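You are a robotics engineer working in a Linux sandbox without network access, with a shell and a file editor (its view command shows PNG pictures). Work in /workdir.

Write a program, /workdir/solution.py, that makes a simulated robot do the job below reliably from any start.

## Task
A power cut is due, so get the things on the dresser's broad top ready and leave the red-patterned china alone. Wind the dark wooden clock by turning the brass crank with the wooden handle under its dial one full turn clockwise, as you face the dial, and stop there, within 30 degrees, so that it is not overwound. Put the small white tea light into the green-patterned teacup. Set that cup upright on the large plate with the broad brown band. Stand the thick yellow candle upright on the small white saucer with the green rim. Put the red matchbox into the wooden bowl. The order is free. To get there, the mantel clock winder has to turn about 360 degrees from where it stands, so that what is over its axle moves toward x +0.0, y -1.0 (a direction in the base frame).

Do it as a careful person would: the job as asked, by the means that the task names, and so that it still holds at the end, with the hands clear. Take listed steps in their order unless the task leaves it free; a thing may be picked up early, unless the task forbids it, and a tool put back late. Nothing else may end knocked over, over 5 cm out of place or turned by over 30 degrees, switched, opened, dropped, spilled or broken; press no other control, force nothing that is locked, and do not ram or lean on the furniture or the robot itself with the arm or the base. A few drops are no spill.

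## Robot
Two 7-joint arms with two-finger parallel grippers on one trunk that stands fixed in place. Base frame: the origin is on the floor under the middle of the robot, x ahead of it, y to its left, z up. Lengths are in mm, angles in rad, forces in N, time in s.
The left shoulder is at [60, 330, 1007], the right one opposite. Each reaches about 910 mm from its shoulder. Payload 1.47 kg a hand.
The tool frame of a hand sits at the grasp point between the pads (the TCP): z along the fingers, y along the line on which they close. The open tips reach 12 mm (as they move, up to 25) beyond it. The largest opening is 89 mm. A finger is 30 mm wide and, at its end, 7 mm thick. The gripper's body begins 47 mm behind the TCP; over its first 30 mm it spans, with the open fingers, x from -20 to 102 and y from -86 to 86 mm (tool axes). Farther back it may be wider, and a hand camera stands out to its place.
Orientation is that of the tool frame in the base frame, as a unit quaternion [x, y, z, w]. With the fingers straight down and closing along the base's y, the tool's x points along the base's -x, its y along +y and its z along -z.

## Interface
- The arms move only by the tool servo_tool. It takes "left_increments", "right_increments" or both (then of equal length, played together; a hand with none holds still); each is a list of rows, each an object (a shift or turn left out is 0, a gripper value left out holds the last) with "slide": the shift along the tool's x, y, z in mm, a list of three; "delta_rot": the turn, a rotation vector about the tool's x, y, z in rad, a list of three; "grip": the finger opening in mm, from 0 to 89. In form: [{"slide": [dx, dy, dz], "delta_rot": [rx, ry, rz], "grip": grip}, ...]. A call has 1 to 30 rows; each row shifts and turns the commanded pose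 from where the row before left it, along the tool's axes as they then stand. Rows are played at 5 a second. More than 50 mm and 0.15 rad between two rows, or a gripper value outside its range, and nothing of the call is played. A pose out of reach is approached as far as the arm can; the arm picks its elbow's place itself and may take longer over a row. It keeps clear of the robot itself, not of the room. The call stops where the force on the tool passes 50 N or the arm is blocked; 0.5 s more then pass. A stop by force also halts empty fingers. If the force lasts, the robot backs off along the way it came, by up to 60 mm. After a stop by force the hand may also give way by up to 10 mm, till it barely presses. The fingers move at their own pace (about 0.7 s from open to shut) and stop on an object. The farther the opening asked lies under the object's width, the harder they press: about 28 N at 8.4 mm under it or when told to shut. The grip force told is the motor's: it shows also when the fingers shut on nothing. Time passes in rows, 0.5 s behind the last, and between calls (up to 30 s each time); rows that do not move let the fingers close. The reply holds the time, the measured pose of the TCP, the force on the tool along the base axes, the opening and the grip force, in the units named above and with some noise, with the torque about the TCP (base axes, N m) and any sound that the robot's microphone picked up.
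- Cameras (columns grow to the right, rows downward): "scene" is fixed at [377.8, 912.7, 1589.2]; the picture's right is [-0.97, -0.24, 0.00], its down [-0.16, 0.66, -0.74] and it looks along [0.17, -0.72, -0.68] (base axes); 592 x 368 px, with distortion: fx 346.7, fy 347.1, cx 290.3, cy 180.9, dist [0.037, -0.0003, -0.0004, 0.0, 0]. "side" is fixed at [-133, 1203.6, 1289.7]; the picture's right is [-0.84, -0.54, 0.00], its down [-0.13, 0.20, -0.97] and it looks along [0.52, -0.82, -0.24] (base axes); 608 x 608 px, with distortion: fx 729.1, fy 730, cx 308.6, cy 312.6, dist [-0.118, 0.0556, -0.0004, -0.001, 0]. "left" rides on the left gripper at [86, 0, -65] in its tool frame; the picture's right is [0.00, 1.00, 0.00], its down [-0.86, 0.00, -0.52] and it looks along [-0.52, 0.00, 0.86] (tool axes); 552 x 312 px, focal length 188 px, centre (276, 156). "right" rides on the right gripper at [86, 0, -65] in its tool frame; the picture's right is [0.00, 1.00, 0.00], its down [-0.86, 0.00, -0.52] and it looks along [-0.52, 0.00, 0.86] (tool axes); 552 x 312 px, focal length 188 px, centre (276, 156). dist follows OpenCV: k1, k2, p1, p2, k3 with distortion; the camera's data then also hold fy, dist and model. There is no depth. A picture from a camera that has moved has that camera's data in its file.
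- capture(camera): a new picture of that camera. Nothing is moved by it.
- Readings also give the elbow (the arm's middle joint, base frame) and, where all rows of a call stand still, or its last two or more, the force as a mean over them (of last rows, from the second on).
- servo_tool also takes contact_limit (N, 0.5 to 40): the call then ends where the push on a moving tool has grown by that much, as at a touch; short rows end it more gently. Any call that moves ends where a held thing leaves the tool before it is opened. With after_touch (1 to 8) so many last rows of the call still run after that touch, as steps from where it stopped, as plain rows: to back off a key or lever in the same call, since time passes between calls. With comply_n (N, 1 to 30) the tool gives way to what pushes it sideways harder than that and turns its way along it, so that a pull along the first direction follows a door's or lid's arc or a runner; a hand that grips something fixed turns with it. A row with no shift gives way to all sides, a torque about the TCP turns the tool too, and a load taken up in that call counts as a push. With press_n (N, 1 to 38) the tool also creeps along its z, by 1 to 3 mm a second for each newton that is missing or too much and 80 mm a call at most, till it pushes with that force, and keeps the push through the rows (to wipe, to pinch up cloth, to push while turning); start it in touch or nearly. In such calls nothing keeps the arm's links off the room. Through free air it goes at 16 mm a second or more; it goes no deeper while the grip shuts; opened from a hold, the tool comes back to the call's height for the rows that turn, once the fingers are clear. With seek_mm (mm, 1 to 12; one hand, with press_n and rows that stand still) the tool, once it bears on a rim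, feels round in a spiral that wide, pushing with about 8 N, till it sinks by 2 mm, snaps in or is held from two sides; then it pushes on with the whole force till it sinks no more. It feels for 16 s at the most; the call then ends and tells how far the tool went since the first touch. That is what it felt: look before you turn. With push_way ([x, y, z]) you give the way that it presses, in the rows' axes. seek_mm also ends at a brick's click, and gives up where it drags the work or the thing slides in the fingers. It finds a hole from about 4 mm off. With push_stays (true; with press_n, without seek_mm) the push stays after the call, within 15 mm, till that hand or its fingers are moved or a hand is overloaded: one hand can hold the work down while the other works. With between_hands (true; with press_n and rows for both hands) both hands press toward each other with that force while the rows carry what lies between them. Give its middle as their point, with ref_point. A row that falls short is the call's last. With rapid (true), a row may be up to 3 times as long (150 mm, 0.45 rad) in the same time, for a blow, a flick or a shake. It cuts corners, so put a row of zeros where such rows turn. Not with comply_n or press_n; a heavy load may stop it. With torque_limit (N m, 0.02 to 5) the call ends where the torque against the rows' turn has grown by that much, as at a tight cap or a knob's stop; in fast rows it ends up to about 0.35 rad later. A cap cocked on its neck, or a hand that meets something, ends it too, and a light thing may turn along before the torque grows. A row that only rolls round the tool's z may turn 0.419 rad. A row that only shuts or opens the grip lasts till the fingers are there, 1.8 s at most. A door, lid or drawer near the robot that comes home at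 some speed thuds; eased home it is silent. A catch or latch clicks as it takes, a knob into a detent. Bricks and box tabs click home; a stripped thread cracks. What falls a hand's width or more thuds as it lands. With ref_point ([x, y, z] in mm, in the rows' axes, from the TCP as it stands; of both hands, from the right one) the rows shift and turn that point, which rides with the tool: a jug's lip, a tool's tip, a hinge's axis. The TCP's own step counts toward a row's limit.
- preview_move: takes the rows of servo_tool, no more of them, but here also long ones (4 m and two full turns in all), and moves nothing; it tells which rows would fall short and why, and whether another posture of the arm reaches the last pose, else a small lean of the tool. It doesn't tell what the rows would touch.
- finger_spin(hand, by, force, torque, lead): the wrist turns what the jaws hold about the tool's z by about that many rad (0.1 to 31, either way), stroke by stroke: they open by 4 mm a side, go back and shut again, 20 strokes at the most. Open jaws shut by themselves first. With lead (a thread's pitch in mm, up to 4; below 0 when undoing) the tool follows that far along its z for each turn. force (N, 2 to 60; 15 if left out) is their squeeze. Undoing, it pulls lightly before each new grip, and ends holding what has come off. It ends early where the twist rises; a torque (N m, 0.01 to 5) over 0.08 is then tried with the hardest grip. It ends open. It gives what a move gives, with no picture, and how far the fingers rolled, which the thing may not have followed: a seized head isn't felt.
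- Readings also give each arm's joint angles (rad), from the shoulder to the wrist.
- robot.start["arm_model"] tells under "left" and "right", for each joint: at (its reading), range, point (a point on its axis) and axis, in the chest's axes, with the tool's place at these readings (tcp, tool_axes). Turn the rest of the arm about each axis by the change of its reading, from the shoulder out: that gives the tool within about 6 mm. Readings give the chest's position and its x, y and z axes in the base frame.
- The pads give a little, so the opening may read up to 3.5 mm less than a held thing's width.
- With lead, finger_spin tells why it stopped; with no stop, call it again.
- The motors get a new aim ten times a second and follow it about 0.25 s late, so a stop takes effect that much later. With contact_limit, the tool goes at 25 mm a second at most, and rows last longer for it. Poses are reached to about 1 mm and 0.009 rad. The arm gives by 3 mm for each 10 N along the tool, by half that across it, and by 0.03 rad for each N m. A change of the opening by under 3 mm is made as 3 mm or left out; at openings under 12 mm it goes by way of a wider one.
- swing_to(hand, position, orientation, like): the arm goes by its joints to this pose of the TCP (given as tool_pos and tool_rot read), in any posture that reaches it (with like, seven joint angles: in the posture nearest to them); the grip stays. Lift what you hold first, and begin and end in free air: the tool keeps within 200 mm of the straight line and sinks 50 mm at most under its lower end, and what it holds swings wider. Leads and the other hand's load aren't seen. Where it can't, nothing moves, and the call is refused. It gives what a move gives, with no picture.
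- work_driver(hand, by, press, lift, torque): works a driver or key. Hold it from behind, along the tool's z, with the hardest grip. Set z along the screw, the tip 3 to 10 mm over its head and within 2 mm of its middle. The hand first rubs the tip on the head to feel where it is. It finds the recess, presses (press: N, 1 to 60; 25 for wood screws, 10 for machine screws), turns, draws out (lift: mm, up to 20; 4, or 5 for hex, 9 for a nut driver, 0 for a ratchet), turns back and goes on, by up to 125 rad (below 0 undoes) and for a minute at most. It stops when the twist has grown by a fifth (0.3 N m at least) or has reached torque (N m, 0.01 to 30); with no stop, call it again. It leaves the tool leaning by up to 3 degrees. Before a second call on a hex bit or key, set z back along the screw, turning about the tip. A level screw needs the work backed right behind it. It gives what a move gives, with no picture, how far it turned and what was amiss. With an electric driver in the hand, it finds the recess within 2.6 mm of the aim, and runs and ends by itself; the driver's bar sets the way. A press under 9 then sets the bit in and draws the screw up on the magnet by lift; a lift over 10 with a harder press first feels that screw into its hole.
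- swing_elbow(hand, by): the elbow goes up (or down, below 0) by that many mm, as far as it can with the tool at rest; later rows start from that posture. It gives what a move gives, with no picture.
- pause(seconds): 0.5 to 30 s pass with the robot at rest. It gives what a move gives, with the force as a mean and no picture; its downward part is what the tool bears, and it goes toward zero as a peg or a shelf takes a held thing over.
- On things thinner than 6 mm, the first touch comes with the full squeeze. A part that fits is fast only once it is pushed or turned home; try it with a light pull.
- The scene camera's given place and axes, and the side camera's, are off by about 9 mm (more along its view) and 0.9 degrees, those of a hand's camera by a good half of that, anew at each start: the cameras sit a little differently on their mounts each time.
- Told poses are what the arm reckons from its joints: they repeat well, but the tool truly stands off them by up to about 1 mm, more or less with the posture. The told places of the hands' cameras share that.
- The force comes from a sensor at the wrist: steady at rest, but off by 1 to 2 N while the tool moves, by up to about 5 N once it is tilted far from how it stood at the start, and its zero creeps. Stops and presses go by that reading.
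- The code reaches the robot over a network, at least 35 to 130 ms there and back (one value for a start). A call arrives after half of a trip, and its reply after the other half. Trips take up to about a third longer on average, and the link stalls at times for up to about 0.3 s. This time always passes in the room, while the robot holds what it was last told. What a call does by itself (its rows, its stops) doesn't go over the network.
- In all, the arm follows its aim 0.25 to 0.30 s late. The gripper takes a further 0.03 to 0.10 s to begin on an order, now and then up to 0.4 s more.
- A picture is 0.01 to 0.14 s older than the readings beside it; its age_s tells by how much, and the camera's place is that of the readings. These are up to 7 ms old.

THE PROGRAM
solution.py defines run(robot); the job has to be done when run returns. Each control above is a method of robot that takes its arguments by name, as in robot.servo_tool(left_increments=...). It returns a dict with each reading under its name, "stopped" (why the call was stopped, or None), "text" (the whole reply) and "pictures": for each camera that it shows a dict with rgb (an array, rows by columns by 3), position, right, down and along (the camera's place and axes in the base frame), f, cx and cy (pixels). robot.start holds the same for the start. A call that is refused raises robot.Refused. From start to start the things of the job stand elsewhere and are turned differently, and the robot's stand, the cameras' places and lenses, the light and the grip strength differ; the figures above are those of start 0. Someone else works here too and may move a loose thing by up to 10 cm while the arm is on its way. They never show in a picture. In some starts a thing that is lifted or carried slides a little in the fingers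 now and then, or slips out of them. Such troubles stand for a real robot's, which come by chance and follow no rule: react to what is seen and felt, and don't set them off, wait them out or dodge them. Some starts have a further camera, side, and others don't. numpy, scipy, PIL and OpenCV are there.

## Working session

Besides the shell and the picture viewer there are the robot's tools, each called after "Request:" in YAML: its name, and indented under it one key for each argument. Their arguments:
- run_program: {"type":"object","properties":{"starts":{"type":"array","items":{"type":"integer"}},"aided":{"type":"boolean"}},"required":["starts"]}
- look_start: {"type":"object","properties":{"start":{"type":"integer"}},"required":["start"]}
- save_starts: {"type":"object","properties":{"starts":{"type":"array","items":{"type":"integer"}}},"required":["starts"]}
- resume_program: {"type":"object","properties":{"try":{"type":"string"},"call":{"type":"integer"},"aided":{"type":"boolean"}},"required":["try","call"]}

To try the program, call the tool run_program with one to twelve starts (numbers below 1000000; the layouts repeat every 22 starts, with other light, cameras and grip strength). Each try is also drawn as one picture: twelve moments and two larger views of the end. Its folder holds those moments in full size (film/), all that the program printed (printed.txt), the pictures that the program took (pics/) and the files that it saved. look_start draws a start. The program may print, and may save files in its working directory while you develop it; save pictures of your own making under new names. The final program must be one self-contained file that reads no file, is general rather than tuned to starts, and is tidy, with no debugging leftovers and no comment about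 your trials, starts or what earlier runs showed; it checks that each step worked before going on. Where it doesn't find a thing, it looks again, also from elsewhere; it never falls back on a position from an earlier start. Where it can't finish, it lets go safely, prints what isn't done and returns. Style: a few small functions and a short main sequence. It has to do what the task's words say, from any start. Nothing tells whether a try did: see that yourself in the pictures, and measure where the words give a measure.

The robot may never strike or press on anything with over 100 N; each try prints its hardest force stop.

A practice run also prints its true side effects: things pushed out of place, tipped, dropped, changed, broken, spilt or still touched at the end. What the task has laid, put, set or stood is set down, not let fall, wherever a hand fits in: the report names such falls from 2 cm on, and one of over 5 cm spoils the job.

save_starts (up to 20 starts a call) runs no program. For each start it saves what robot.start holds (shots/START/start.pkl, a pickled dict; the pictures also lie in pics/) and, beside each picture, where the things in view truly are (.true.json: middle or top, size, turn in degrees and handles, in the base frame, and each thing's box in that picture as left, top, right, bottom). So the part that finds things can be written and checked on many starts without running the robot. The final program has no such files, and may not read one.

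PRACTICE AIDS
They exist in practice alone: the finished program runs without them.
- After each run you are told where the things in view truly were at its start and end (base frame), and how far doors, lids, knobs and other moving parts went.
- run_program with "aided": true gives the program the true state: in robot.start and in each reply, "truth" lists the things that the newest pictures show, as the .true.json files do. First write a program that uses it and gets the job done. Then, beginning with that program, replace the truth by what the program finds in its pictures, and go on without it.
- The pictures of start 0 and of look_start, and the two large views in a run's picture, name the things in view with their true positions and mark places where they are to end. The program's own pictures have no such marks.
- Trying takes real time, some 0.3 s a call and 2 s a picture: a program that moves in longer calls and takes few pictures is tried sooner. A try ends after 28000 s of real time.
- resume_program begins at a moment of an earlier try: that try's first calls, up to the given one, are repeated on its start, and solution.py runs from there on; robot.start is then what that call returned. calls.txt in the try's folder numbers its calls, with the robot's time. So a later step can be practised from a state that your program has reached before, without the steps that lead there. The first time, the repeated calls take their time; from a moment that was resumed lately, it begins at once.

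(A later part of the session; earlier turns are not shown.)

```bash
cd /workdir; ls; wc -l src/* dev/*.py; cat src/a_geom.py
```

```text
dev
pics
runs
shots
solution.py
src
start0
  229 src/a_geom.py
  136 src/b_see.py
  153 src/c_plan.py
  257 src/d_task.py
   34 dev/base0.py
   27 dev/common.py
   48 dev/data.py
   17 dev/f1.py
    6 dev/f2.py
   24 dev/f3.py
   44 dev/f4.py
   21 dev/f5.py
   26 dev/f6.py
   12 dev/fing.py
   31 dev/kin0.py
   10 dev/lib.py
   10 dev/list.py
   13 dev/list2.py
   52 dev/meas.py
   20 dev/meas2.py
   18 dev/meas3.py
    9 dev/meas4.py
   26 dev/meas5.py
    5 dev/mk.py
   75 dev/mock.py
   15 dev/mont.py
   21 dev/ortho.py
   19 dev/ov.py
   59 dev/patch_aided.py
   11 dev/red.py
   10 dev/sheet.py
   11 dev/show.py
   14 dev/t1.py
   16 dev/t2.py
   15 dev/t3.py
   16 dev/t4.py
   25 dev/t5.py
   20 dev/t6.py
   18 dev/t7.py
   10 dev/t8.py
   11 dev/t9.py
 1594 total
"""Gets the things on the dresser ready for a power cut.

The program knows the shapes of the things but not where they stand. It finds them in its pictures, plans each
move clear of the furniture and the china, and checks each step by sight or touch. Lengths are in mm, angles in
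rad. A pose is (x, y, z, yaw) in the base frame; u, v and z are a thing's own forward, left and up.
"""
from collections import namedtuple

import cv2
import numpy as np
from scipy.spatial.transform import Rotation

TOP = 900.0
UP = np.array([0.0, 0.0, 1.0])
OPEN = 89.0
RANDOM = np.random.default_rng(0)


class Setback(Exception):
    """A step did not go as planned."""


# ---------------------------------------------------------------- shapes

def block(u0, u1, v0, v1, z0, z1):
    return [(u0 + u1) / 2, (v0 + v1) / 2, (z0 + z1) / 2, 0, (u1 - u0) / 2, (v1 - v0) / 2, (z1 - z0) / 2, 0, -1e4]


def drum(radius, z0, z1, hole=-1e4):
    return [0, 0, (z0 + z1) / 2, 0, 0, 0, (z1 - z0) / 2, radius, hole]


DRESSER = [block(0, 540, -500, 500, -25, 0), block(20, 535, -480, 480, -TOP, -25), block(255, 535, -485, 485, 0, 1000)]
STAND = [block(-150, 150, -460, 460, 0, 740), block(-150, -90, -30, 30, 0, 1500), block(-200, -40, -100, 100, 1430, 1700)]
SHAPES = {
    'dresser': [block(0, 540, -500, 500, -60, 0), block(-25, 540, -500, 500, -TOP, -60),
                block(250, 540, 459, 495, 0, 600), block(250, 540, -495, -459, 0, 600), block(520, 600, -500, 500, 0, 600),
                block(309, 540, -500, 500, 247, 280), block(350, 540, -500, 500, 280, 345), block(215, 540, -500, 500, 535, 1200),
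                block(-200, 600, 680, 1500, -TOP, 1200), block(240, 600, -1500, -560, -TOP, 1200)],
    'clock': [block(-10, 110, -150, 150, 0, 22), block(-2, 102, -92, 92, 0, 246)],
    'crank': [block(-100, 0, -44, 44, 30, 118)],
    'vase': [drum(40, 0, 182)],
    'plate': [drum(105, 0, 17)],
    'saucer': [drum(56, 0, 11)],
    'bowl': [drum(78, 25, 48, 68), drum(74, 0, 25, 55)],
    'cup': [drum(38, 0, 57, 35), block(30, 64, -7, 7, 12, 56)],
    'candle': [drum(30, 0, 98)],
    'matchbox': [block(-30, 30, -19, 19, 0, 16)],
    'tea light': [drum(19, 0, 22)],
    'clutter': [block(-90, 540, -500, 500, 0, 246)],
}


def unit(vectors):
    return np.asarray(vectors, float) / np.linalg.norm(vectors, axis=-1, keepdims=True)


def wrap(angle):
    return (angle + np.pi) % (2 * np.pi) - np.pi


def grid(*ranges):
    """Every combination of the values, one to a row."""
    return np.stack(np.meshgrid(*ranges, indexing='ij'), -1).reshape(-1, len(ranges)).astype(float)


def turned(points, yaw):
    u, v, z = np.moveaxis(np.asarray(points, float), -1, 0)
    return np.stack(np.broadcast_arrays(u * np.cos(yaw) - v * np.sin(yaw), u * np.sin(yaw) + v * np.cos(yaw), z), -1)


def to_base(pose, points):
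    return pose[..., :3] + turned(points, pose[..., 3])


def to_own(pose, points):
    return turned(points - pose[..., :3], -pose[..., 3])


def placed(shape, pose):
    """The solids of a shape that stands at a pose."""
    solids = np.array(shape, float)
    solids[:, :3], solids[:, 3] = to_base(pose, solids[:, :3]), pose[3]
    return solids


def outline(name):
    """Points round the top and the bottom of each solid of a shape."""
    angle, level = grid(np.arange(0.1, 6.3, 0.52), (-1, 1)).T
    corners = np.sign(np.c_[np.cos(angle), np.sin(angle), level])
    return np.vstack([solid[:3] + turned([solid[7], 0, 0], angle) + solid[4:7] * corners for solid in np.array(SHAPES[name])])


def distances(points, solids):
    """The signed distance of each point from each solid."""
    def beyond(a, b):
        return np.sqrt(np.maximum(a, 0) ** 2 + np.maximum(b, 0) ** 2) + np.minimum(np.maximum(a, b), 0)
    x, y, z, yaw, half_u, half_v, half_z, radius, hole = solids.T.astype(np.float32)
    px, py, pz = np.moveaxis(points.astype(np.float32), -1, 0)[..., None]
    dx, dy = px - x, py - y
    flat = beyond(abs(dx * np.cos(yaw) + dy * np.sin(yaw)) - half_u, abs(dy * np.cos(yaw) - dx * np.sin(yaw)) - half_v)
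    return beyond(np.maximum(flat - radius, hole - flat), abs(pz - z) - half_z)


# ---------------------------------------------------------------- arms

def facing(heading, tilt):
    """Tool axes with the fingers tilted from straight down toward a heading and the camera on top."""
    return Rotation.from_euler('ZYZ', np.c_[heading, np.pi - tilt, np.full(np.shape(tilt), np.pi)]).as_matrix()


def fingertip(opening):
    """How far the fingertips reach beyond the TCP."""
    return np.sqrt(55 ** 2 - (opening / 2 - 9) ** 2) - 30


# Balls that fill the hand: x, y, z and radius in the tool frame, and how y and z follow the opening and the tips.
FINGER = [(10.5, 3.5, -4, 5), (10.5, 4, -15, 5.5), (9.5, 5.5, -27, 7), (7, 10, -43, 10.5), (6, 24, -60, 12)]
HAND_SIDE = [(sign * x, y, z, r, 0.5, 1) for x, y, z, r in FINGER for sign in (-1, 1)] + [
    (0, 42, -66, 21, 0.25, 0), (0, 28, -70, 26, 0, 0), (0, 20, -110, 35, 0, 0)]
HAND = np.vstack([HAND_SIDE, np.multiply(HAND_SIDE, [1, -1, 1, 1, -1, 1]), [
    (0, 0, -68, 23, 0, 0), (0, 0, -150, 45, 0, 0), (0, 0, -200, 47, 0, 0), (0, 0, -250, 52, 0, 0),
    (-48, 0, -105, 30, 0, 0), (92, 0, -77, 24, 0, 0), (58, 0, -104, 15, 0, 0)]])


def hand_balls(pos, rot, opening):
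    """The centres of the hand's balls for each row of tool poses."""
    opening = np.reshape(opening, (-1, 1, 1))
    centres = HAND[:, :3] + opening * HAND[:, 4:5] * [0, 1, 0] + fingertip(opening) * HAND[:, 5:] * UP
    return pos[:, None] + centres @ rot.transpose(0, 2, 1)


class Arm:
    """One arm: its kinematics, its latest readings and its plain moves."""
    LOW = np.array([-2.9, -1.3, -2.0, 0.75, -2.7, -1.3, -2.8])
    HIGH = np.array([2.9, 1.75, 2.0, 2.7, 2.7, 2.5, 2.8])

    def __init__(self, robot, side):
        self.robot, self.side, self.cargo = robot, side, None
        model, chest = robot.start['arm_model'][side], np.array(robot.start['chest position'])
        self.zero, self.points, self.axes = np.array(model['at']), model['point'] + chest, unit(model['axis'])
        self.tcp, self.tool = model['tcp'] + chest, Rotation.from_matrix(np.transpose(model['tool_axes'])).as_matrix()
        self.shoulder, self.sense = self.points[0], np.sign(self.axes[0, 2])
        self.read(robot.start)

    def read(self, reply):
        self.q = np.array(reply[self.side + '_joint angles'])
        self.pos = np.array(reply[self.side + '_tool_pos'])
        self.rot = Rotation.from_quat(reply[self.side + '_tool_rot']).as_matrix()
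        self.opening = min(reply[self.side + '_grip_width'], OPEN)
        return reply.get('stopped')

    def chain(self, q):
        """Joint points, joint axes, TCP and tool axes for each row of joint angles."""
        rot, shift, points, axes = np.tile(np.eye(3), (len(q), 1, 1)), 0, [], []
        for point, axis, angle in zip(self.points, self.axes, (q - self.zero).T):
            points.append(rot @ point + shift)
            axes.append(rot @ axis)
            rot = rot @ Rotation.from_rotvec(np.outer(angle, axis)).as_matrix()
            shift = points[-1] - rot @ point
        return np.stack(points, 1), np.stack(axes, 1), rot @ self.tcp + shift, rot @ self.tool

    def solve(self, pos, rot, q=None):
        """Joint angles for each tool pose, by least change from q or an elbow-up posture, and which of them reach."""
        if q is None:
            wrist = pos - 247 * rot[:, :, 2] - self.shoulder
            q = np.tile([0, 0.3, 0, 1.4, 0, 0.9, 0], (len(pos), 1))
            q[:, 0] = self.sense * np.arctan2(wrist[:, 1], wrist[:, 0])
        for _ in range(24):
            points, axes, now, now_rot = self.chain(q)
            error = np.c_[(pos - now) / 300, Rotation.from_matrix(rot @ now_rot.transpose(0, 2, 1)).as_rotvec()]
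            motion = np.concatenate([np.cross(axes, now[:, None] - points) / 300, axes], 2)
            step = (motion @ np.linalg.solve(motion.transpose(0, 2, 1) @ motion + 1e-3 * np.eye(6), error[..., None]))[..., 0]
            q = np.clip(q + step / np.maximum(1, abs(step).max(1, keepdims=True) / 0.35), self.LOW, self.HIGH)
        return q, abs(error).max(1) < 0.002

    def balls(self, q, opening):
        """Centres and radii of balls that fill the arm from above the shoulder to the fingertips."""
        points, axes, pos, rot = self.chain(q)
        upper, elbow, wrist = points[:, 2], points[:, 3], points[:, 4]
        forearm = axes[:, 4] * np.sum((elbow - wrist) * axes[:, 4], 1, keepdims=True)
        links = [(0.3 * self.shoulder + 0.7 * upper, 75), (elbow, 90), (wrist + 0.8 * forearm, 75), (wrist + 0.55 * forearm, 62)]
        links += [(wrist + back * forearm + out * axes[:, 5], 54) for back in (0, 0.27) for out in (-42, 42)]
        centres = np.concatenate([np.stack([centre for centre, _ in links], 1), hand_balls(pos, rot, opening)], 1)
        return centres, np.r_[[r for _, r in links], HAND[:, 3]]

    def gaps(self, q, opening, solids):
        """For each row of joint angles, the arm's gap to each solid."""
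        centres, radii = self.balls(q, opening)
        return (distances(centres, solids) - radii[:, None].astype(np.float32)).min(1)

    def solids(self, q):
        """The arm as an obstacle to the other one."""
        centres, radii = self.balls(q[None], OPEN)
        return np.vstack([placed([drum(r, -r, r)], np.r_[c, 0]) for c, r in zip(centres[0], radii) if r > 17])

    def swing(self, q):
        _, _, pos, rot = self.chain(q[None])
        try:
            reply = self.robot.swing_to(hand=self.side, position=pos[0].tolist(), like=q.tolist(),
                                        orientation=Rotation.from_matrix(rot[0]).as_quat().tolist())
        except self.robot.Refused as refusal:
            raise Setback(f'the {self.side} arm refused a move: {refusal}')
        if self.read(reply):
            raise Setback(f'the {self.side} arm was stopped: {reply["stopped"]}')

    def slide(self, *positions, step=20, **options):
        """Moves the TCP in straight lines through the positions; returns why it was stopped, if it was."""
        rows = []
        for start, end in zip((self.pos,) + positions, positions):
            count = int(np.linalg.norm(end - start) // step) + 1
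            rows += [{'slide': ((end - start) @ self.rot / count).tolist()}] * count
        for first in range(0, len(rows), 30):
            stopped = self.read(self.robot.servo_tool(**{self.side + '_increments': rows[first:first + 30]}, **options))
            if stopped:
                return stopped
        if np.linalg.norm(self.pos - positions[-1]) > 6:
            raise Setback(f'the {self.side} hand fell short')

    def grip(self, opening):
        if abs(opening - self.opening) > 1:
            self.read(self.robot.servo_tool(**{self.side + '_increments': [{'grip': float(np.clip(opening, 0, OPEN))}]}))

    def holds(self):
        return self.opening > self.cargo.hold[1] - 8

    def cargo_pose(self):
        ahead = self.rot @ self.cargo.ahead
        return np.r_[self.pos + self.rot @ self.cargo.foot, np.arctan2(ahead[1], ahead[0])]
```

```bash
cd /workdir; cat src/b_see.py; cat src/c_plan.py
```

```text
# ---------------------------------------------------------------- seeing

def sample(image, pixels):
    """The image's values at a table of pixels; zero outside it."""
    parts = np.array_split(np.ascontiguousarray(pixels.clip(-9, 9999), np.float32), len(pixels) // 30000 + 1)
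    return np.concatenate([cv2.remap(image, part, None, cv2.INTER_LINEAR) for part in parts])


def lines(corners, count):
    """Short segments along a chain of corners, so many to each side."""
    points = np.linspace(np.array(corners)[:-1], np.array(corners)[1:], count + 1, axis=1)
    return np.stack([points[:, :-1], points[:, 1:]], 2).reshape(-1, 2, 3)


class Camera:
    """A hand camera. It learns how far it sits off its told place from where it sees the dark fingers."""
    FINGER = [(15, 8, -12), (15, 8, -2), (15, 1.4, -2), (-15, 1.4, -2), (-15, 1, -28)]
    OFFSETS = grid(np.arange(-15, 16), np.arange(-15, 16), np.arange(-22, 23))

    def __init__(self, arm, picture):
        self.arm, self.votes = arm, 0
        self.mount = (picture['position'] - arm.pos) @ arm.rot
        self.axes = np.array([picture[name] for name in ('right', 'down', 'along')]) @ arm.rot

    @property
    def offset(self):
        return self.OFFSETS[np.argmax(self.votes)]

    def learn(self, lens, brightness):
        outline = lines(self.FINGER, 4) + [0, self.arm.opening / 2, fingertip(self.arm.opening)]
        segments = np.vstack([outline, outline[:, ::-1] * [1, -1, 1]])
        seen = ((segments - self.mount) @ self.axes.T - self.OFFSETS[:, None, None]) @ lens.T
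        start, end = np.moveaxis(seen[..., :2] / seen[..., 2:], 2, 0)
        middle, across = (start + end) / 2, 1.2 * unit(end - start)[..., ::-1] * [-1, 1]
        self.votes = self.votes + np.tanh(sample(brightness, middle + across) - sample(brightness, middle - across)).mean(1)


class View:
    """An undistorted picture with its camera's pose, as maps of tints and of edge directions."""

    def __init__(self, picture, arms, camera=None):
        self.camera, self.told = camera, np.array(picture['position'])
        self.axes = np.array([picture[name] for name in ('right', 'down', 'along')])
        self.lens = np.array([[picture['f'], 0, picture['cx']], [0, picture.get('fy', picture['f']), picture['cy']], [0, 0, 1]])
        self.rgb = rgb = cv2.undistort(picture['rgb'], self.lens, np.array(picture.get('dist', [0.0] * 5))).astype(np.float32)
        light = np.log(cv2.GaussianBlur(rgb, (0, 0), 0.9) + 6)
        if camera and not camera.arm.cargo:
            camera.learn(self.lens, light.mean(2))
        self.free = self.unhidden(arms, rgb.sum(2) > 0)
        tint = np.diff(np.log(cv2.GaussianBlur(rgb, (0, 0), 1.2) + 4))
        redness = tint[..., 1] / 2 - tint[..., 0]
        usual = np.median(redness[redness > 0.22])
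        self.wood = np.clip((redness - usual + 0.13) / 0.05, -1, 1)
        self.tint = tint - np.median(tint[(abs(redness - usual) < 0.05) & (self.free > 0)], 0)
        slope = cv2.Sobel(light, -1, 1, 0) + 1j * cv2.Sobel(light, -1, 0, 1)
        turn = ((2 * slope - slope.mean(2, keepdims=True)) ** 2).mean(2) / 64
        turn /= np.sqrt(abs(turn) + 1e-9) * (np.sqrt(abs(turn)) + 0.04)
        self.edges = np.dstack([turn.real, turn.imag]).astype(np.float32)

    def unhidden(self, arms, free):
        """Clears from a mask what the arms and their loads hide."""
        free = free.astype(np.float32)
        for arm in arms:
            centres, radii = arm.balls(arm.q[None], arm.opening)
            for pixel, depth, radius in zip(*self.project(centres[0]), radii + 4):
                if depth > radius + 20:
                    cv2.circle(free, pixel.round().astype(int), int(radius * self.lens[0, 0] / depth), 0, -1)
            if arm.cargo:
                self.cover(free, arm.pos + arm.cargo.outline @ arm.rot.T)
        return free

    def cover(self, mask, points):
        pixels, depth = self.project(points)
        if depth.min() > 15:
            hull = cv2.convexHull(pixels.round().astype(np.int32))
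            cv2.polylines(cv2.fillConvexPoly(mask, hull, 0), [hull], True, 0, 5)

    @property
    def centre(self):
        return self.told + self.camera.offset @ self.axes if self.camera else self.told

    def project(self, points):
        seen = (points - self.centre) @ (self.lens @ self.axes).T
        return seen[..., :2] / np.maximum(seen[..., 2:], 1e-3), seen[..., 2]

    def rays(self, pixels):
        return np.c_[pixels, np.ones(len(pixels))] @ np.linalg.inv(self.lens @ self.axes).T

    def agreement(self, segments, free):
        """How well each segment runs along an edge in the picture, from -1 to 1, and whether it is in sight."""
        start, end = np.moveaxis(self.project(segments)[0], 2, 0)
        (x, y), middle = np.moveaxis(unit(end - start + 1e-6), -1, 0), (start + end) / 2
        edges = sample(self.edges, middle)
        return edges[..., 0] * (y * y - x * x) - 2 * edges[..., 1] * x * y, sample(free, middle)


def climb(score, start, steps, rounds):
    """The best values near start and their score, by a grid search that narrows."""
    steps = np.array(steps, float)
    pattern = grid(*[(0, -1, 1, -2, 2) if step else (0,) for step in steps])
    for _ in range(rounds):
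        tries = start + pattern * steps
        scores = score(tries)
        start, steps = tries[scores.argmax()], steps / 2
    return start, scores.max()


def dresser_score(views, count, band):
    """Scores dresser poses by how well their outline matches the wood in the views, within a band round its edge."""
    origins, rays, wood = [], [], []
    for view in views:
        rows, columns = np.nonzero((abs(cv2.blur(np.sign(view.wood), (band, band))) < 0.99) & (view.free > 0))
        chosen = RANDOM.integers(len(rows), size=count // len(views))
        rays.append(view.rays(np.c_[columns, rows][chosen]))
        origins.append(np.tile(view.centre, (len(chosen), 1)))
        wood.append(view.wood[rows, columns][chosen])
    origins, rays, wood = np.vstack(origins), np.vstack(rays), np.concatenate(wood)

    def hits(poses):
        start, way = to_own(poses[:, None], origins), turned(rays, -poses[:, 3:]) + 1e-9
        middle = [(np.array(box[:3]) - start) / way for box in DRESSER]
        half = [np.array(box[4:7]) / abs(way) for box in DRESSER]
        return np.any([np.maximum((m - h).max(2), 0) < (m + h).min(2) for m, h in zip(middle, half)], 0)
    return lambda poses: np.concatenate([hits(part) @ wood for part in np.array_split(poses, len(poses) // 300 + 1)])


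def find_dresser(views, pose=None):
    if pose is None:
        places = grid(np.arange(350, 800, 75), np.arange(-750, 751, 75), [TOP], np.radians(np.arange(-120, 121, 12)))
        poses = np.c_[turned(places[:, :3], places[:, 3]), places[:, 3]]
        score = dresser_score(views, 900, 301)
        best = poses[np.argsort(-score(poses))[:5]]
        pose, _ = max((climb(score, start, (40, 40, 0, 0.1), 3) for start in best), key=lambda found: found[1])
    return climb(dresser_score(views, 9000, 25), pose, (16, 16, 0, 0.02), 5)[0]


# ---------------------------------------------------------------- planning

LEVERS = np.array([650, 650, 450, 450, 250, 280, 120])


def detours(arm, ends, count):
    """Random postures round and between two ends that keep the tilt of an end's tool; most are drawn back a little."""
    end = RANDOM.integers(2, size=count)
    spread, share, back, upward = RANDOM.uniform(size=(4, count))
    q = ends[end]
    q[:, 0] += spread ** 2 * (share * (ends[1 - end, 0] - q[:, 0]) + RANDOM.normal(0, 0.25, count))
    _, _, pos, rot = arm.chain(q)
    pos[:, :2] -= (pos - arm.shoulder)[:, :2] * (np.sqrt(spread) * (0.65 * back - 0.08))[:, None]
    pos[:, 2] += spread ** 2 * (upward - 0.15) * (150 if arm.cargo else 400)
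    twist = Rotation.from_rotvec(np.outer(spread * RANDOM.normal(0, 0.3, count), UP)).as_matrix()
    q, reached = arm.solve(pos, twist @ rot, q)
    return q[reached]


def apart(q, other):
    return np.linalg.norm((q - other) * LEVERS, axis=-1)


def route(arm, goal, gaps):
    """The postures that lead to goal with all gaps kept open. Short detours are tried first, and low ones for a load."""
    def clear(start, end):
        room = gaps(np.linspace(start, end, int(apart(start, end) / 14) + 3))
        return (room >= np.minimum(margin, np.minimum(room[0], room[-1])) - 2).all()

    def link(tree, node):
        nearest = sorted(tree[1:], key=lambda path: apart(path[-1], node))[:2]
        return next((path + [node] for path in tree[:1] + nearest if clear(path[-1], node)), None)

    trees = [[[arm.q]], [[goal]]]
    for margin in (18, 14, 10, 8, 6, 6):
        if clear(arm.q, goal):
            return [goal]
        nodes = detours(arm, np.array([arm.q, goal]), 250)
        nodes = nodes[gaps(nodes).min(1) > 0.7 * margin]
        cost = apart(nodes, arm.q) + apart(nodes, goal) + 5 * bool(arm.cargo) * arm.chain(nodes)[2][:, 2]
        for node in nodes[np.argsort(cost)]:
            there, back = links = [link(tree, node) for tree in trees]
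            if there and back:
                return there[1:] + back[-2::-1]
            for tree, path in zip(trees, links):
                tree += [path] if path else []
    raise Setback(f'no clear way for the {arm.side} arm')


Cargo = namedtuple('Cargo', 'name hold spot outline foot ahead up')
Way = namedtuple('Way', 'cost arm rot stops postures opening option')


class Cell:
    """The robot and what it knows of the dresser and the things on it."""

    def __init__(self, robot):
        self.robot, self.arms = robot, [Arm(robot, 'left'), Arm(robot, 'right')]
        self.views = [View(picture, self.arms) for picture in robot.start['pictures'].values()]
        self.poses = {'dresser': find_dresser(self.views)}
        self.poses['clutter'] = self.poses['dresser']
        self.rests = {}

    def other(self, arm):
        return self.arms[1 - self.arms.index(arm)]

    def carrier(self):
        return next((arm for arm in self.arms if arm.cargo), None)

    def things(self, without=()):
        return np.vstack([placed(SHAPES[name], pose) for name, pose in self.poses.items() if name not in without])

    def obstacles(self, arm, other_q, without=()):
        columns = [placed([drum(70, 0, 900), drum(100, 900, 1070)], np.r_[each.shoulder[:2], 0, 0]) for each in self.arms]
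        other = [] if other_q is None else [self.other(arm).solids(other_q)]
        return np.vstack([self.things(without), STAND, *columns, *other])

    def ways(self, arm, rot, stops, cost, opening=OPEN, without=()):
        """The feasible ones of many options; in each the hand keeps its axes `rot` and visits a row of `stops`."""
        solids = self.obstacles(arm, self.rests.get(self.other(arm)), without)
        cost, opening = cost + np.zeros(len(rot)), opening + np.zeros(len(rot))
        near = np.linalg.norm(stops - 247 * rot[:, :, 2] - 76 * rot[:, :, 0] - arm.shoulder, axis=-1).max(0) < 700
        live, q, postures = np.flatnonzero(np.isfinite(cost) & near), None, np.zeros((len(stops), len(rot), 7))
        for stop, posture in zip(stops, postures):
            if not len(live):
                return []
            q, reached = arm.solve(stop[live], rot[live], q)
            posture[live], gaps = q, arm.gaps(q, opening[live], solids)
            strain = q ** 2 @ [0, 0, 0.12, 0, 0.12, 0, 0.04] + 0.5 * np.exp((arm.LOW[3] - q[:, 3]) / 0.15)
            cost[live] += (2 * np.exp(-gaps.clip(0) / 8).sum(1) + strain) / len(stops)
            good = reached & (gaps.min(1) > 0)
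            live, q = live[good], q[good]
        cost += apart(postures[0], arm.q) / 8000
        return [Way(cost[i], arm, rot[i], np.array(stops)[:, i], postures[:, i], opening[i], i) for i in live]

    def move(self, arm, goal):
        """Takes the arm to these joint angles. A load stays upright and over the dresser."""
        cargo, dresser = arm.cargo, self.poses['dresser']
        solids = self.obstacles(arm, self.other(arm).q, [cargo.name] if cargo else [])

        def gaps(q):
            room = arm.gaps(q, arm.opening, solids)
            if not cargo:
                return room
            _, _, pos, rot = arm.chain(q)
            load = distances(pos[:, None] + cargo.outline @ rot.transpose(0, 2, 1), solids).min(1)
            return np.c_[room, load, 450 * ((rot @ cargo.up)[:, 2] - 0.94), to_own(dresser, pos)[:, 0] - 20]

        for q in route(arm, goal, gaps):
            for part in np.linspace(arm.q, q, int(abs(q - arm.q)[:6].max() / 0.8) + 2)[1:]:
                arm.swing(part)

    def rest(self, arm):
        """Folds the arm away beside the dresser."""
        if arm not in self.rests:
            heading = np.radians(np.arange(-75, 76, 15))
            spots = arm.shoulder + turned([230, 0, 230], heading)
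            self.rests[arm] = best(self.ways(arm, facing(heading, 0 * heading), [spots], abs(heading + 1.05 * arm.sense))).postures[0]
        if abs(arm.q - self.rests[arm]).max() > 0.2:
            self.move(arm, self.rests[arm])

    def travel(self, way, index):
        """Takes a hand to a stop of its way, with the other arm folded away."""
        arm = way.arm
        self.rest(self.other(arm))
        if not arm.cargo:
            arm.grip(min(arm.opening, way.opening))
        self.move(arm, way.postures[index])
        if not arm.cargo:
            arm.grip(way.opening)

    def snap(self, arm):
        view = View(self.robot.capture(camera=arm.side)['pictures'][arm.side], self.arms, arm)
        self.views.append(view)
        return view

    def look_at(self, point, heading, reach, tilt=0.9):
        """Takes a picture of a point from about this heading, distance and tilt of the hand."""
        turn, lean, farther = grid(np.radians(np.arange(-75, 76, 15)), (-0.4, -0.2, 0, 0.2, 0.4), (0.8, 1, 1.2)).T
        camera = np.c_[86 - 0.36 * reach * farther, 0 * farther, 0.93 * reach * farther - 65]
        cost = turn ** 2 + 4 * lean ** 2 + 4 * (farther - 1) ** 2
        rot = facing(heading + turn, tilt + lean)
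        way = best([way for arm in self.arms for way in self.ways(arm, rot, [point - np.einsum('nij,nj->ni', rot, camera)], cost)])
        self.travel(way, 0)
        return self.snap(way.arm)


def best(ways):
    if not ways:
        raise Setback('out of reach')
    return min(ways, key=lambda way: way.cost)
```

```bash
cd /workdir; cat src/d_task.py; cat dev/patch_aided.py; cat dev/data.py dev/lib.py dev/build.sh
```

```text
# ---------------------------------------------------------------- moving things

Job = namedtuple('Job', 'goal seat rise drops width height bite slack tilt')
JOBS = {
    'tea light': Job('cup', seat=37, rise=40, drops=[0], width=38, height=13, bite=7, slack=4.5, tilt=20),
    'cup': Job('plate', seat=4, rise=30, drops=[0], width=75, height=57, bite=24, slack=14, tilt=60),
    'candle': Job('saucer', seat=4, rise=26, drops=[0], width=60, height=70, bite=20, slack=20, tilt=60),
    'matchbox': Job('bowl', seat=8, rise=52, drops=[0, 5, 11, 18], width=37, height=13, bite=10, slack=10, tilt=60),
}
HEADINGS = np.radians(np.arange(-180, 180, 10))
BACK = 70
LIFT = 24


def hold_point(name, foot, rot, width):
    """Where the TCP is when fingers with these axes hold a thing that stands at foot."""
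    job = JOBS[name]
    height = np.maximum(job.height, 3 + abs(rot[:, 2]) @ [15, 0, job.bite])
    return foot + np.outer(height, UP) - (fingertip(width) - job.bite)[:, None] * rot[:, :, 2]


def grasps(cell, arm, name, pose):
    """Ways to grasp a thing, with their (tilt, width); each visits the grasp, a pose drawn back and one lifted."""
    job = JOBS[name]
    turn, tilt, short = grid(HEADINGS, np.radians(np.r_[0:job.tilt + 1:5]), [0, 12] if name == 'matchbox' else [0]).T
    width, room, cost = job.width + 0 * turn, 26, (tilt * 60 / job.tilt) ** 2 + short / 12
    if name == 'matchbox':
        lengthwise = abs(np.sin(turn)) > 0.75
        askew = np.arcsin(abs(np.where(lengthwise, np.cos(turn), np.sin(turn))))
        width, room, cost = np.where(lengthwise, 60, 37), 24 + 38 * askew, cost + askew ** 2 * np.where(lengthwise, 25, 8) + short * lengthwise
    if name == 'cup':
        cost = cost + np.where(abs(np.sin(turn)) > 0.75, np.inf, np.sin(turn) ** 4)
    heading = turn + (pose[3] if name in ('matchbox', 'cup') else 0)
    rot = facing(heading, tilt)
    pos = hold_point(name, pose[:3] - short[:, None] * turned([1, 0, 0], heading), rot, width)
    found = cell.ways(arm, rot, [pos, pos - BACK * rot[:, :, 2], pos + LIFT * UP], cost, np.minimum(width + room, OPEN), [name])
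    return [way._replace(option=(tilt[way.option], width[way.option])) for way in found]


def landings(cell, arm, name, spot, holds):
    """Ways to set a thing, held with one of these (tilt, width), on a spot of the dresser or, if None, on its goal."""
    job = JOBS[name]
    foot, rise, drops = (cell.poses[job.goal][:3] + job.seat * UP, job.rise, job.drops) if spot is None else (spot[:3], LIFT, [0])
    heading, hold, drop = grid(HEADINGS, np.arange(len(holds)), drops).T
    tilt, width = np.array(holds)[hold.astype(int)].T
    rot = facing(heading, tilt)
    seated = hold_point(name, foot, rot, width)
    pos = seated + np.outer(drop, UP)
    found = cell.ways(arm, rot, [pos, pos - BACK * rot[:, :, 2], seated + rise * UP], (drop / 13) ** 2, width + job.slack, [name])
    return [way._replace(option=(tilt[way.option], width[way.option], drop[way.option])) for way in found]


def moves(cell, name, pose, spot):
    """The grasps of a thing at pose with which the same hand can also set it down."""
    found = []
    for arm in cell.arms:
        picks = grasps(cell, arm, name, pose)
        sets = landings(cell, arm, name, spot, sorted({pick.option for pick in picks})) if picks else []
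        found += [pick._replace(cost=pick.cost + min(costs)) for pick in picks
                  if (costs := [way.cost for way in sets if way.option[:2] == pick.option])]
    return found


def free_spots(cell, name, near):
    """Bare places on the dresser, roomy ones near a point first."""
    spots = to_base(cell.poses['dresser'], grid(np.arange(70, 300, 50), np.arange(-400, 401, 50), [0]))
    room = distances(spots + 8 * UP, cell.things([name])[2:]).min(1)
    order = np.argsort(np.linalg.norm(spots - near, axis=1) - 3 * np.minimum(room, 90))
    return [np.r_[spots[i], cell.poses['dresser'][3]] for i in order if room[i] > 48]


def plan_move(cell, name):
    """The best grasp; its option ends with where it leads: the goal (None) or a spot from which that is easier to reach."""
    def cost(ways):
        return min([way.cost for way in ways], default=np.inf)
    pose, goal = cell.poses[name], cell.poses[JOBS[name].goal]
    first, via = moves(cell, name, pose, None), None
    total = cost(first)
    least = cost([way for arm in cell.arms for way in landings(cell, arm, name, None, [
        (tilt, JOBS[name].width) for tilt in np.radians(np.r_[0:JOBS[name].tilt + 1:5])])])
    for count, spot in enumerate(free_spots(cell, name, (pose[:3] + goal[:3]) / 2)[:20]):
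        if total < least + 4 + count / 2 or np.isinf(least):
            break
        there = moves(cell, name, pose, spot)
        if there and (both := cost(there) + cost(moves(cell, name, spot, None)) + 1) < total:
            first, via, total = there, spot, both
    grasp = best(first)
    return grasp._replace(option=grasp.option + (via,))


def shift_of(cell, name, arm):
    """Looks at a thing again and tells how far it is from where it was thought to be; too far is a setback."""
    before = cell.poses[name]
    shift = cell.update(name, cell.snap(arm)) - before
    if np.linalg.norm(shift[:2]) > 7 or abs(wrap(shift[3])) > 0.15:
        raise Setback(f'the {name} is not where it was')
    return shift[:3]


def pick_up(cell, name):
    grasp = plan_move(cell, name)
    arm, (tilt, width, spot), target = grasp.arm, grasp.option, grasp.stops[0]
    cell.travel(grasp, 1)
    try:
        for back in (BACK, BACK / 2):
            target = target + shift_of(cell, name, arm)
            if arm.slide(*(target - np.outer([back, back - BACK / 2], grasp.rot[:, 2])), step=6, contact_limit=4):
                raise Setback(f'the fingers met something beside the {name}')
        cell.snap(arm)
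        arm.grip(width - 12)
        print('   grasp', name, arm.side, round(np.degrees(tilt)), width, arm.opening, 'relay' * (spot is not None))
        if abs(arm.opening - width) > 6:
            raise Setback(f'the {name} was missed')
    except Setback:
        arm.grip(grasp.opening)
        arm.slide(grasp.stops[1], step=12)
        raise
    pose = cell.poses[name]
    arm.cargo = Cargo(name, (tilt, width), spot, (to_base(pose, outline(name)) - arm.pos) @ arm.rot,
                      *np.vstack([pose[:3] - arm.pos, turned([1, 0, 0], pose[3]), UP]) @ arm.rot)
    if arm.slide(arm.pos + LIFT * UP, step=8):
        raise Setback(f'the {name} did not come up')


def set_down(cell, arm):
    name, hold, spot = arm.cargo[:3]
    landing = best(landings(cell, arm, name, spot, [hold]))
    cell.travel(landing, 2)
    target, back, above = landing.stops + (shift_of(cell, JOBS[name].goal, arm) if spot is None else 0)
    in_cup = spot is None and name == 'tea light'
    arm.slide(above)
    touched = arm.slide(target - (0 if in_cup or landing.option[2] else 10) * UP, step=3, contact_limit=3)
    print('   set', landing.option[2], bool(touched), (arm.pos - target).round(1), arm.opening)
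    if not arm.holds() or arm.pos[2] > target[2] + 16:
        arm.slide(above)
        raise Setback(f'the {name} did not come down as planned')
    cell.snap(arm)
    cell.poses[name], arm.cargo = arm.cargo_pose(), None
    arm.grip(landing.opening)
    if in_cup:
        arm.grip(28)
    arm.slide(arm.pos + back - target, step=12)
    cell.update(name, cell.snap(arm))


def is_done(cell, name):
    goal = JOBS[name].goal
    return np.linalg.norm((cell.poses[name] - cell.poses[goal])[:2]) < {'cup': 22, 'plate': 35, 'saucer': 14, 'bowl': 40}[goal]


def put(cell, name):
    """Brings a thing to its goal, starting over after a setback; tells whether it is there."""
    for _ in range(10):
        try:
            if not cell.carrier():
                if is_done(cell, name):
                    return True
                pick_up(cell, name)
            set_down(cell, cell.carrier())
        except Setback as setback:
            print(f'{name}: {setback}')
            if (arm := cell.carrier()) and not arm.holds():
                cell.poses[name], arm.cargo = arm.cargo_pose(), None
                cell.update(name, cell.snap(arm))
    return False


# ---------------------------------------------------------------- winding

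CRANK, HANDLE, AXLE = 30, 12.5, 74
PADDLE = 14


def handle_at(angle, u):
    """A point on the crank handle's axis, in the clock's frame; the angle runs clockwise from the bottom."""
    return np.stack(np.broadcast_arrays(u, CRANK * np.sin(angle), AXLE - CRANK * np.cos(angle)), -1)


def pusher(clock, rot, angle):
    """Where the TCP is when the fingertips, with each of these tool axes, lie just behind the handle."""
    ahead = turned([0, np.cos(angle), np.sin(angle)], clock[3])
    behind = HANDLE + abs(ahead @ rot) @ [15, PADDLE / 2 + 7, 11]
    return to_base(clock, handle_at(angle, -73)) - np.outer(behind, ahead) - (fingertip(PADDLE) - 12) * rot[:, :, 2]


def handle_gap(clock, pos, rot, angle):
    balls = to_own(clock, hand_balls(pos, rot, PADDLE))
    return (np.linalg.norm(balls - handle_at(angle, balls[..., 0].clip(-86, 0)), axis=2) - HAND[:, 3]).min(1) - HANDLE


def strokes(cell, start, end):
    """Ways to push the handle from one angle to another; each begins drawn back and ends backed off."""
    clock = cell.poses['clock']
    turn, tilt = grid(np.radians(np.arange(-100, 101, 10)), np.radians(np.arange(16, 81, 8))).T
    rot, angles = facing(clock[3] + turn, tilt), np.linspace(start, end, int((end - start) / 0.5) + 2)
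    pushing = [pusher(clock, rot, angle) for angle in angles]
    enter, leave = pusher(clock, rot, start - 0.4), pusher(clock, rot, end - 0.25)
    overlap = -np.min([handle_gap(clock, pos, rot, angle) for pos, angle in zip(pushing, angles)], 0)
    passing = np.min([handle_gap(clock, pos - back * rot[:, :, 2], rot, angle) for back in range(0, 61, 20)
                      for pos, angle in ((enter, start), (leave, end))], 0)
    cost = np.where((overlap < 5) & (passing > 1), (overlap.clip(0) / 4) ** 2 + 3 / passing.clip(1), np.inf)
    stops = [enter - 75 * rot[:, :, 2], enter, *pushing, leave, leave - 75 * rot[:, :, 2]]
    return [way for arm in cell.arms for way in cell.ways(arm, rot, stops, cost, PADDLE, ['crank'])]


def plan_stroke(cell, start, goal):
    """The longest easy stroke toward the goal angle, at most half a turn, and where it ends."""
    options = []
    for end in {goal if goal - start < arc + 0.1 else min(start + arc, goal - 0.6) for arc in np.arange(0.5, 3.4, 0.4)}:
        options += [way._replace(cost=way.cost + 2 * (min(goal, start + 3.3) - end), option=end) for way in strokes(cell, start, end)]
    return best(options)


def push(cell, stroke):
    """Pushes the handle round with the fingertips and looks where it then stands."""
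    arm, rot, end = stroke.arm, stroke.rot[None], stroke.option
    cell.travel(stroke, 0)
    cell.update_crank(cell.snap(arm))
    clock, start = cell.poses['clock'], cell.crank
    path = [pusher(clock, rot, angle)[0] for angle in np.linspace(start - 0.4, end, int((end - start) / 0.12) + 4)]
    back = 75 * stroke.rot[:, 2]
    if not arm.slide(path[0] - back, path[0], step=6, contact_limit=4):
        stopped = arm.slide(*path[1:], contact_limit=10)
        cell.crank = reached = start - 0.4 + (end - start + 0.4) * np.linalg.norm(path - arm.pos, axis=1).argmin() / (len(path) - 1)
        cell.snap(arm)
        arm.slide(pusher(clock, rot, reached - 0.25)[0], step=4)
    arm.slide(arm.pos - back, step=12)
    cell.update_crank(cell.snap(arm))
    print('   stroke', arm.side, np.degrees([start, end, cell.crank]).round())


def wind(cell):
    """Turns the crank once round, stroke by stroke; tells whether it stands where it should."""
    goal = cell.crank + 2 * np.pi
    for _ in range(10):
        if cell.crank > goal - 0.25:
            break
        try:
            push(cell, plan_stroke(cell, cell.crank, goal - 0.05))
        except Setback as setback:
            print(f'clock: {setback}')
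    return abs(cell.crank - goal) < 0.5


def run(robot):
    cell = Cell(robot)
    cell.survey()
    done = {'tea light': put(cell, 'tea light')}
    if done['tea light']:
        del cell.poses['tea light']
    done.update({name: put(cell, name) for name in ('matchbox', 'cup', 'candle')})
    done['clock'] = wind(cell)
    for arm in cell.arms:
        cell.rest(arm)
    print(done)


# ---- dev only
import pickle, time
NAMES={'tea light':'tea light','teacup':'cup','saucer':'saucer','brown-rimmed plate':'plate','candle':'candle','matchbox':'matchbox','wooden dish':'bowl','pencil vase':'vase'}
def truth_poses(things):
    out={}
    for t in things:
        if t['centre'][2]>1100: continue
        if t['name']=='mantel clock winder':
            out['clock']=np.r_[t['pivot'][:2],TOP,np.arctan2(t['axis'][1],t['axis'][0])]; out['crank']=np.radians(t['now'])
        elif t['name'] in NAMES:
            p=np.r_[t['centre'][:2],t['foot_top_z'][0],np.radians(t['yaw'])]
            if t['name']=='teacup': p[:3]=to_base(p,[-13,0,0])
            out[NAMES[t['name']]]=p
    return out
class Rec:
    def __init__(s,robot):
        s.robot=robot;s.start=robot.start;s.Refused=robot.Refused;s.log=[];s.truth=truth_poses(robot.start.get('truth',[]));s.t0=time.time()
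    def __getattr__(s,name):
        def call(**k):
            r=getattr(s.robot,name)(**k);s.log.append((name,k,r));s.truth.update(truth_poses(r.get('truth') or []))
            if name=='swing_to':
                e=np.array(r[k['hand']+'_joint angles'])-k['like']
                if abs(e[[1,3,4,5,6]]).max()>.08: print('   swing off',e.round(2))
            if r.get('stopped') and not (k.get('contact_limit')==3): print('   stop',len(s.log),name,k.get('contact_limit'),r['stopped'][:110])
            return r
        return call
def survey(self):
    d=self.poses['dresser']
    for v in (320,0,-320):
        self.look_at(to_base(d,[220,v,0]),d[3],460)
    del self.poses['clutter']
    self.poses['dresser']=find_dresser(self.views,d)
    self.poses.update({k:v for k,v in self.robot.truth.items() if k!='crank'})
    self.poses['crank']=self.poses['clock'];self.crank=self.robot.truth['crank']
    c=self.poses['clock']
    try:self.look_at(to_base(c,[-20,0,100]),c[3],280,1.35)
    except Setback as e:print('clock look',e)
    for a in self.arms:self.rest(a)
    for c in ('scene','side'):
        if c in self.robot.start['pictures']:self.robot.capture(camera=c)
def update(self,name,view):
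    p=self.robot.truth[name].copy()
    if name not in('cup','matchbox','clock'): p[3]=self.poses[name][3]
    if name=='matchbox': p[3]=self.poses[name][3]+wrap(2*(p[3]-self.poses[name][3]))/2
    if np.linalg.norm((p-self.poses[name])[:2])>8:print('   moved',name,(p-self.poses[name]).round(1),len(self.robot.log))
    self.poses[name]=p
    return p
def update_crank(self,view):
    self.poses['crank']=self.update('clock',view);self.crank=self.robot.truth['crank']
Cell.survey=survey;Cell.update=update;Cell.update_crank=update_crank
_run=run
def run(robot):
    rec=Rec(robot)
    try:_run(rec);rec.capture(camera='scene')
    finally:
        print('calls',len(rec.log),'real',round(time.time()-rec.t0),'cpu',round(time.process_time()))
        pickle.dump((robot.start,rec.log),open('log.pkl','wb'))
from lib import *
import lib,copy
np.set_printoptions(suppress=True,linewidth=200)
_p=open('/workdir/dev/patch_aided.py').read();exec(_p[:_p.index('class Rec')])
def shots(run):
    """yields (index, picture, arms, owner, truth, held)"""
    st,log=pickle.load(open(f'/workdir/runs/{run}/log.pkl','rb'))
    rob=Fake(st);arms=[Arm(rob,'left'),Arm(rob,'right')];T=truth_poses(st.get('truth') or []);force={'left':0,'right':0};out=[]
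    def add(i,cam,p):
        A=[copy.copy(a) for a in arms];own={'left':A[0],'right':A[1]}.get(cam);held=None
        if own and force[cam]>8 and own.opening>20 and T:
            held=min(('tea light','matchbox','cup','candle'),key=lambda n:np.linalg.norm(T[n][:3]+[0,0,JOBS[n].height]-own.pos)+(30 if abs(JOBS[n].width-own.opening)>6 and n!='matchbox' else 0))
        out.append(dict(i=i,cam=cam,pic=p,arms=A,own=own,T=dict(T),held=held))
    for cam,p in st['pictures'].items(): add(0,cam,p)
    for i,(n,k,r) in enumerate(log,1):
        T.update(truth_poses(r.get('truth') or []))
        if n=='capture': add(i,k['camera'],r['pictures'][k['camera']])
        else:
            for a in arms:a.read(r);force[a.side]=r[a.side+'_finger_force']
    first={}
    for s in out:
        for k,v in s['T'].items(): first.setdefault(k,v)
    for s in out: s['T']={**first,**s['T']}
    return out
RUNS=sorted(f.split('/')[-2] for f in glob.glob('/workdir/runs/01*/log.pkl'))
import os
class FixedCam:
    def __init__(s,arm,off):s.arm=arm;s.offset=off
    def learn(s,*a):pass
def views(run,keep=lambda s:True):
    S=shots(run);cams={};f=f'/workdir/dev/cache/{run}.pkl';offs=pickle.load(open(f,'rb')) if os.path.exists(f) else None
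    for j,s in enumerate(S):
        a=s['own'];cam=None
        if a and s['held']:
            n=s['held'];a.cargo=Cargo(n,0,0,(to_base(s['T'][n],outline(n))-a.pos)@a.rot,0,0,0)
        if offs is None:
            if a:
                if s['cam'] not in cams:cams[s['cam']]=Camera(a,s['pic'])
                cams[s['cam']].arm=a
            s['v']=View(s['pic'],s['arms'],cams.get(s['cam']))
            s['off']=cams[s['cam']].offset if a else None
        elif keep(s): s['v']=View(s['pic'],s['arms'],FixedCam(a,offs[j]) if a else None)
    if offs is None:
        # survey views use the estimate as it stands after the survey
        end=next((j for j,s in enumerate(S) if j>3 and s['cam']=='scene'),0)
        offs=[next((t['off'] for t in S[:max(j,end)+1][::-1] if t['cam']==s['cam'])) for j,s in enumerate(S)]
        pickle.dump(offs,open(f,'wb'));return views(run,keep)
    return [s for s in S if 'v' in s]
import sys,glob,time,pickle,json
_src=''.join(open(f).read() for f in sorted(glob.glob('/workdir/src/[a-e]_*.py')))
exec(compile(_src,'core','exec'))
import common
class Fake:
    class Refused(Exception):pass
    def __init__(s,st): s.start=st
CLOCK_IN_DRESSER={0:(45,330),1:(45,334.5),2:(45,382.5),3:(13,280),4:(132,280),5:(45,396),6:(45,340),7:(45,314.5),8:(102,280),9:(45,340),10:(45,368),11:(45,355),12:(45,247),13:(45,357),14:(81,280),15:(10,280),16:(85,280),17:(91,280),18:(45,342),19:(45,346),20:(45,243),21:(95,280)}
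def true_dresser(n,clock):
    u,v=CLOCK_IN_DRESSER[n%22];return np.r_[to_base(clock,[-u,-v,0]),clock[3]]
cd /workdir; cat src/[a-e]_*.py > solution.py; for p in "$@"; do cat dev/patch_$p.py >> solution.py; done; python -m py_compile solution.py && rm -rf __pycache__; wc -l solution.py
```

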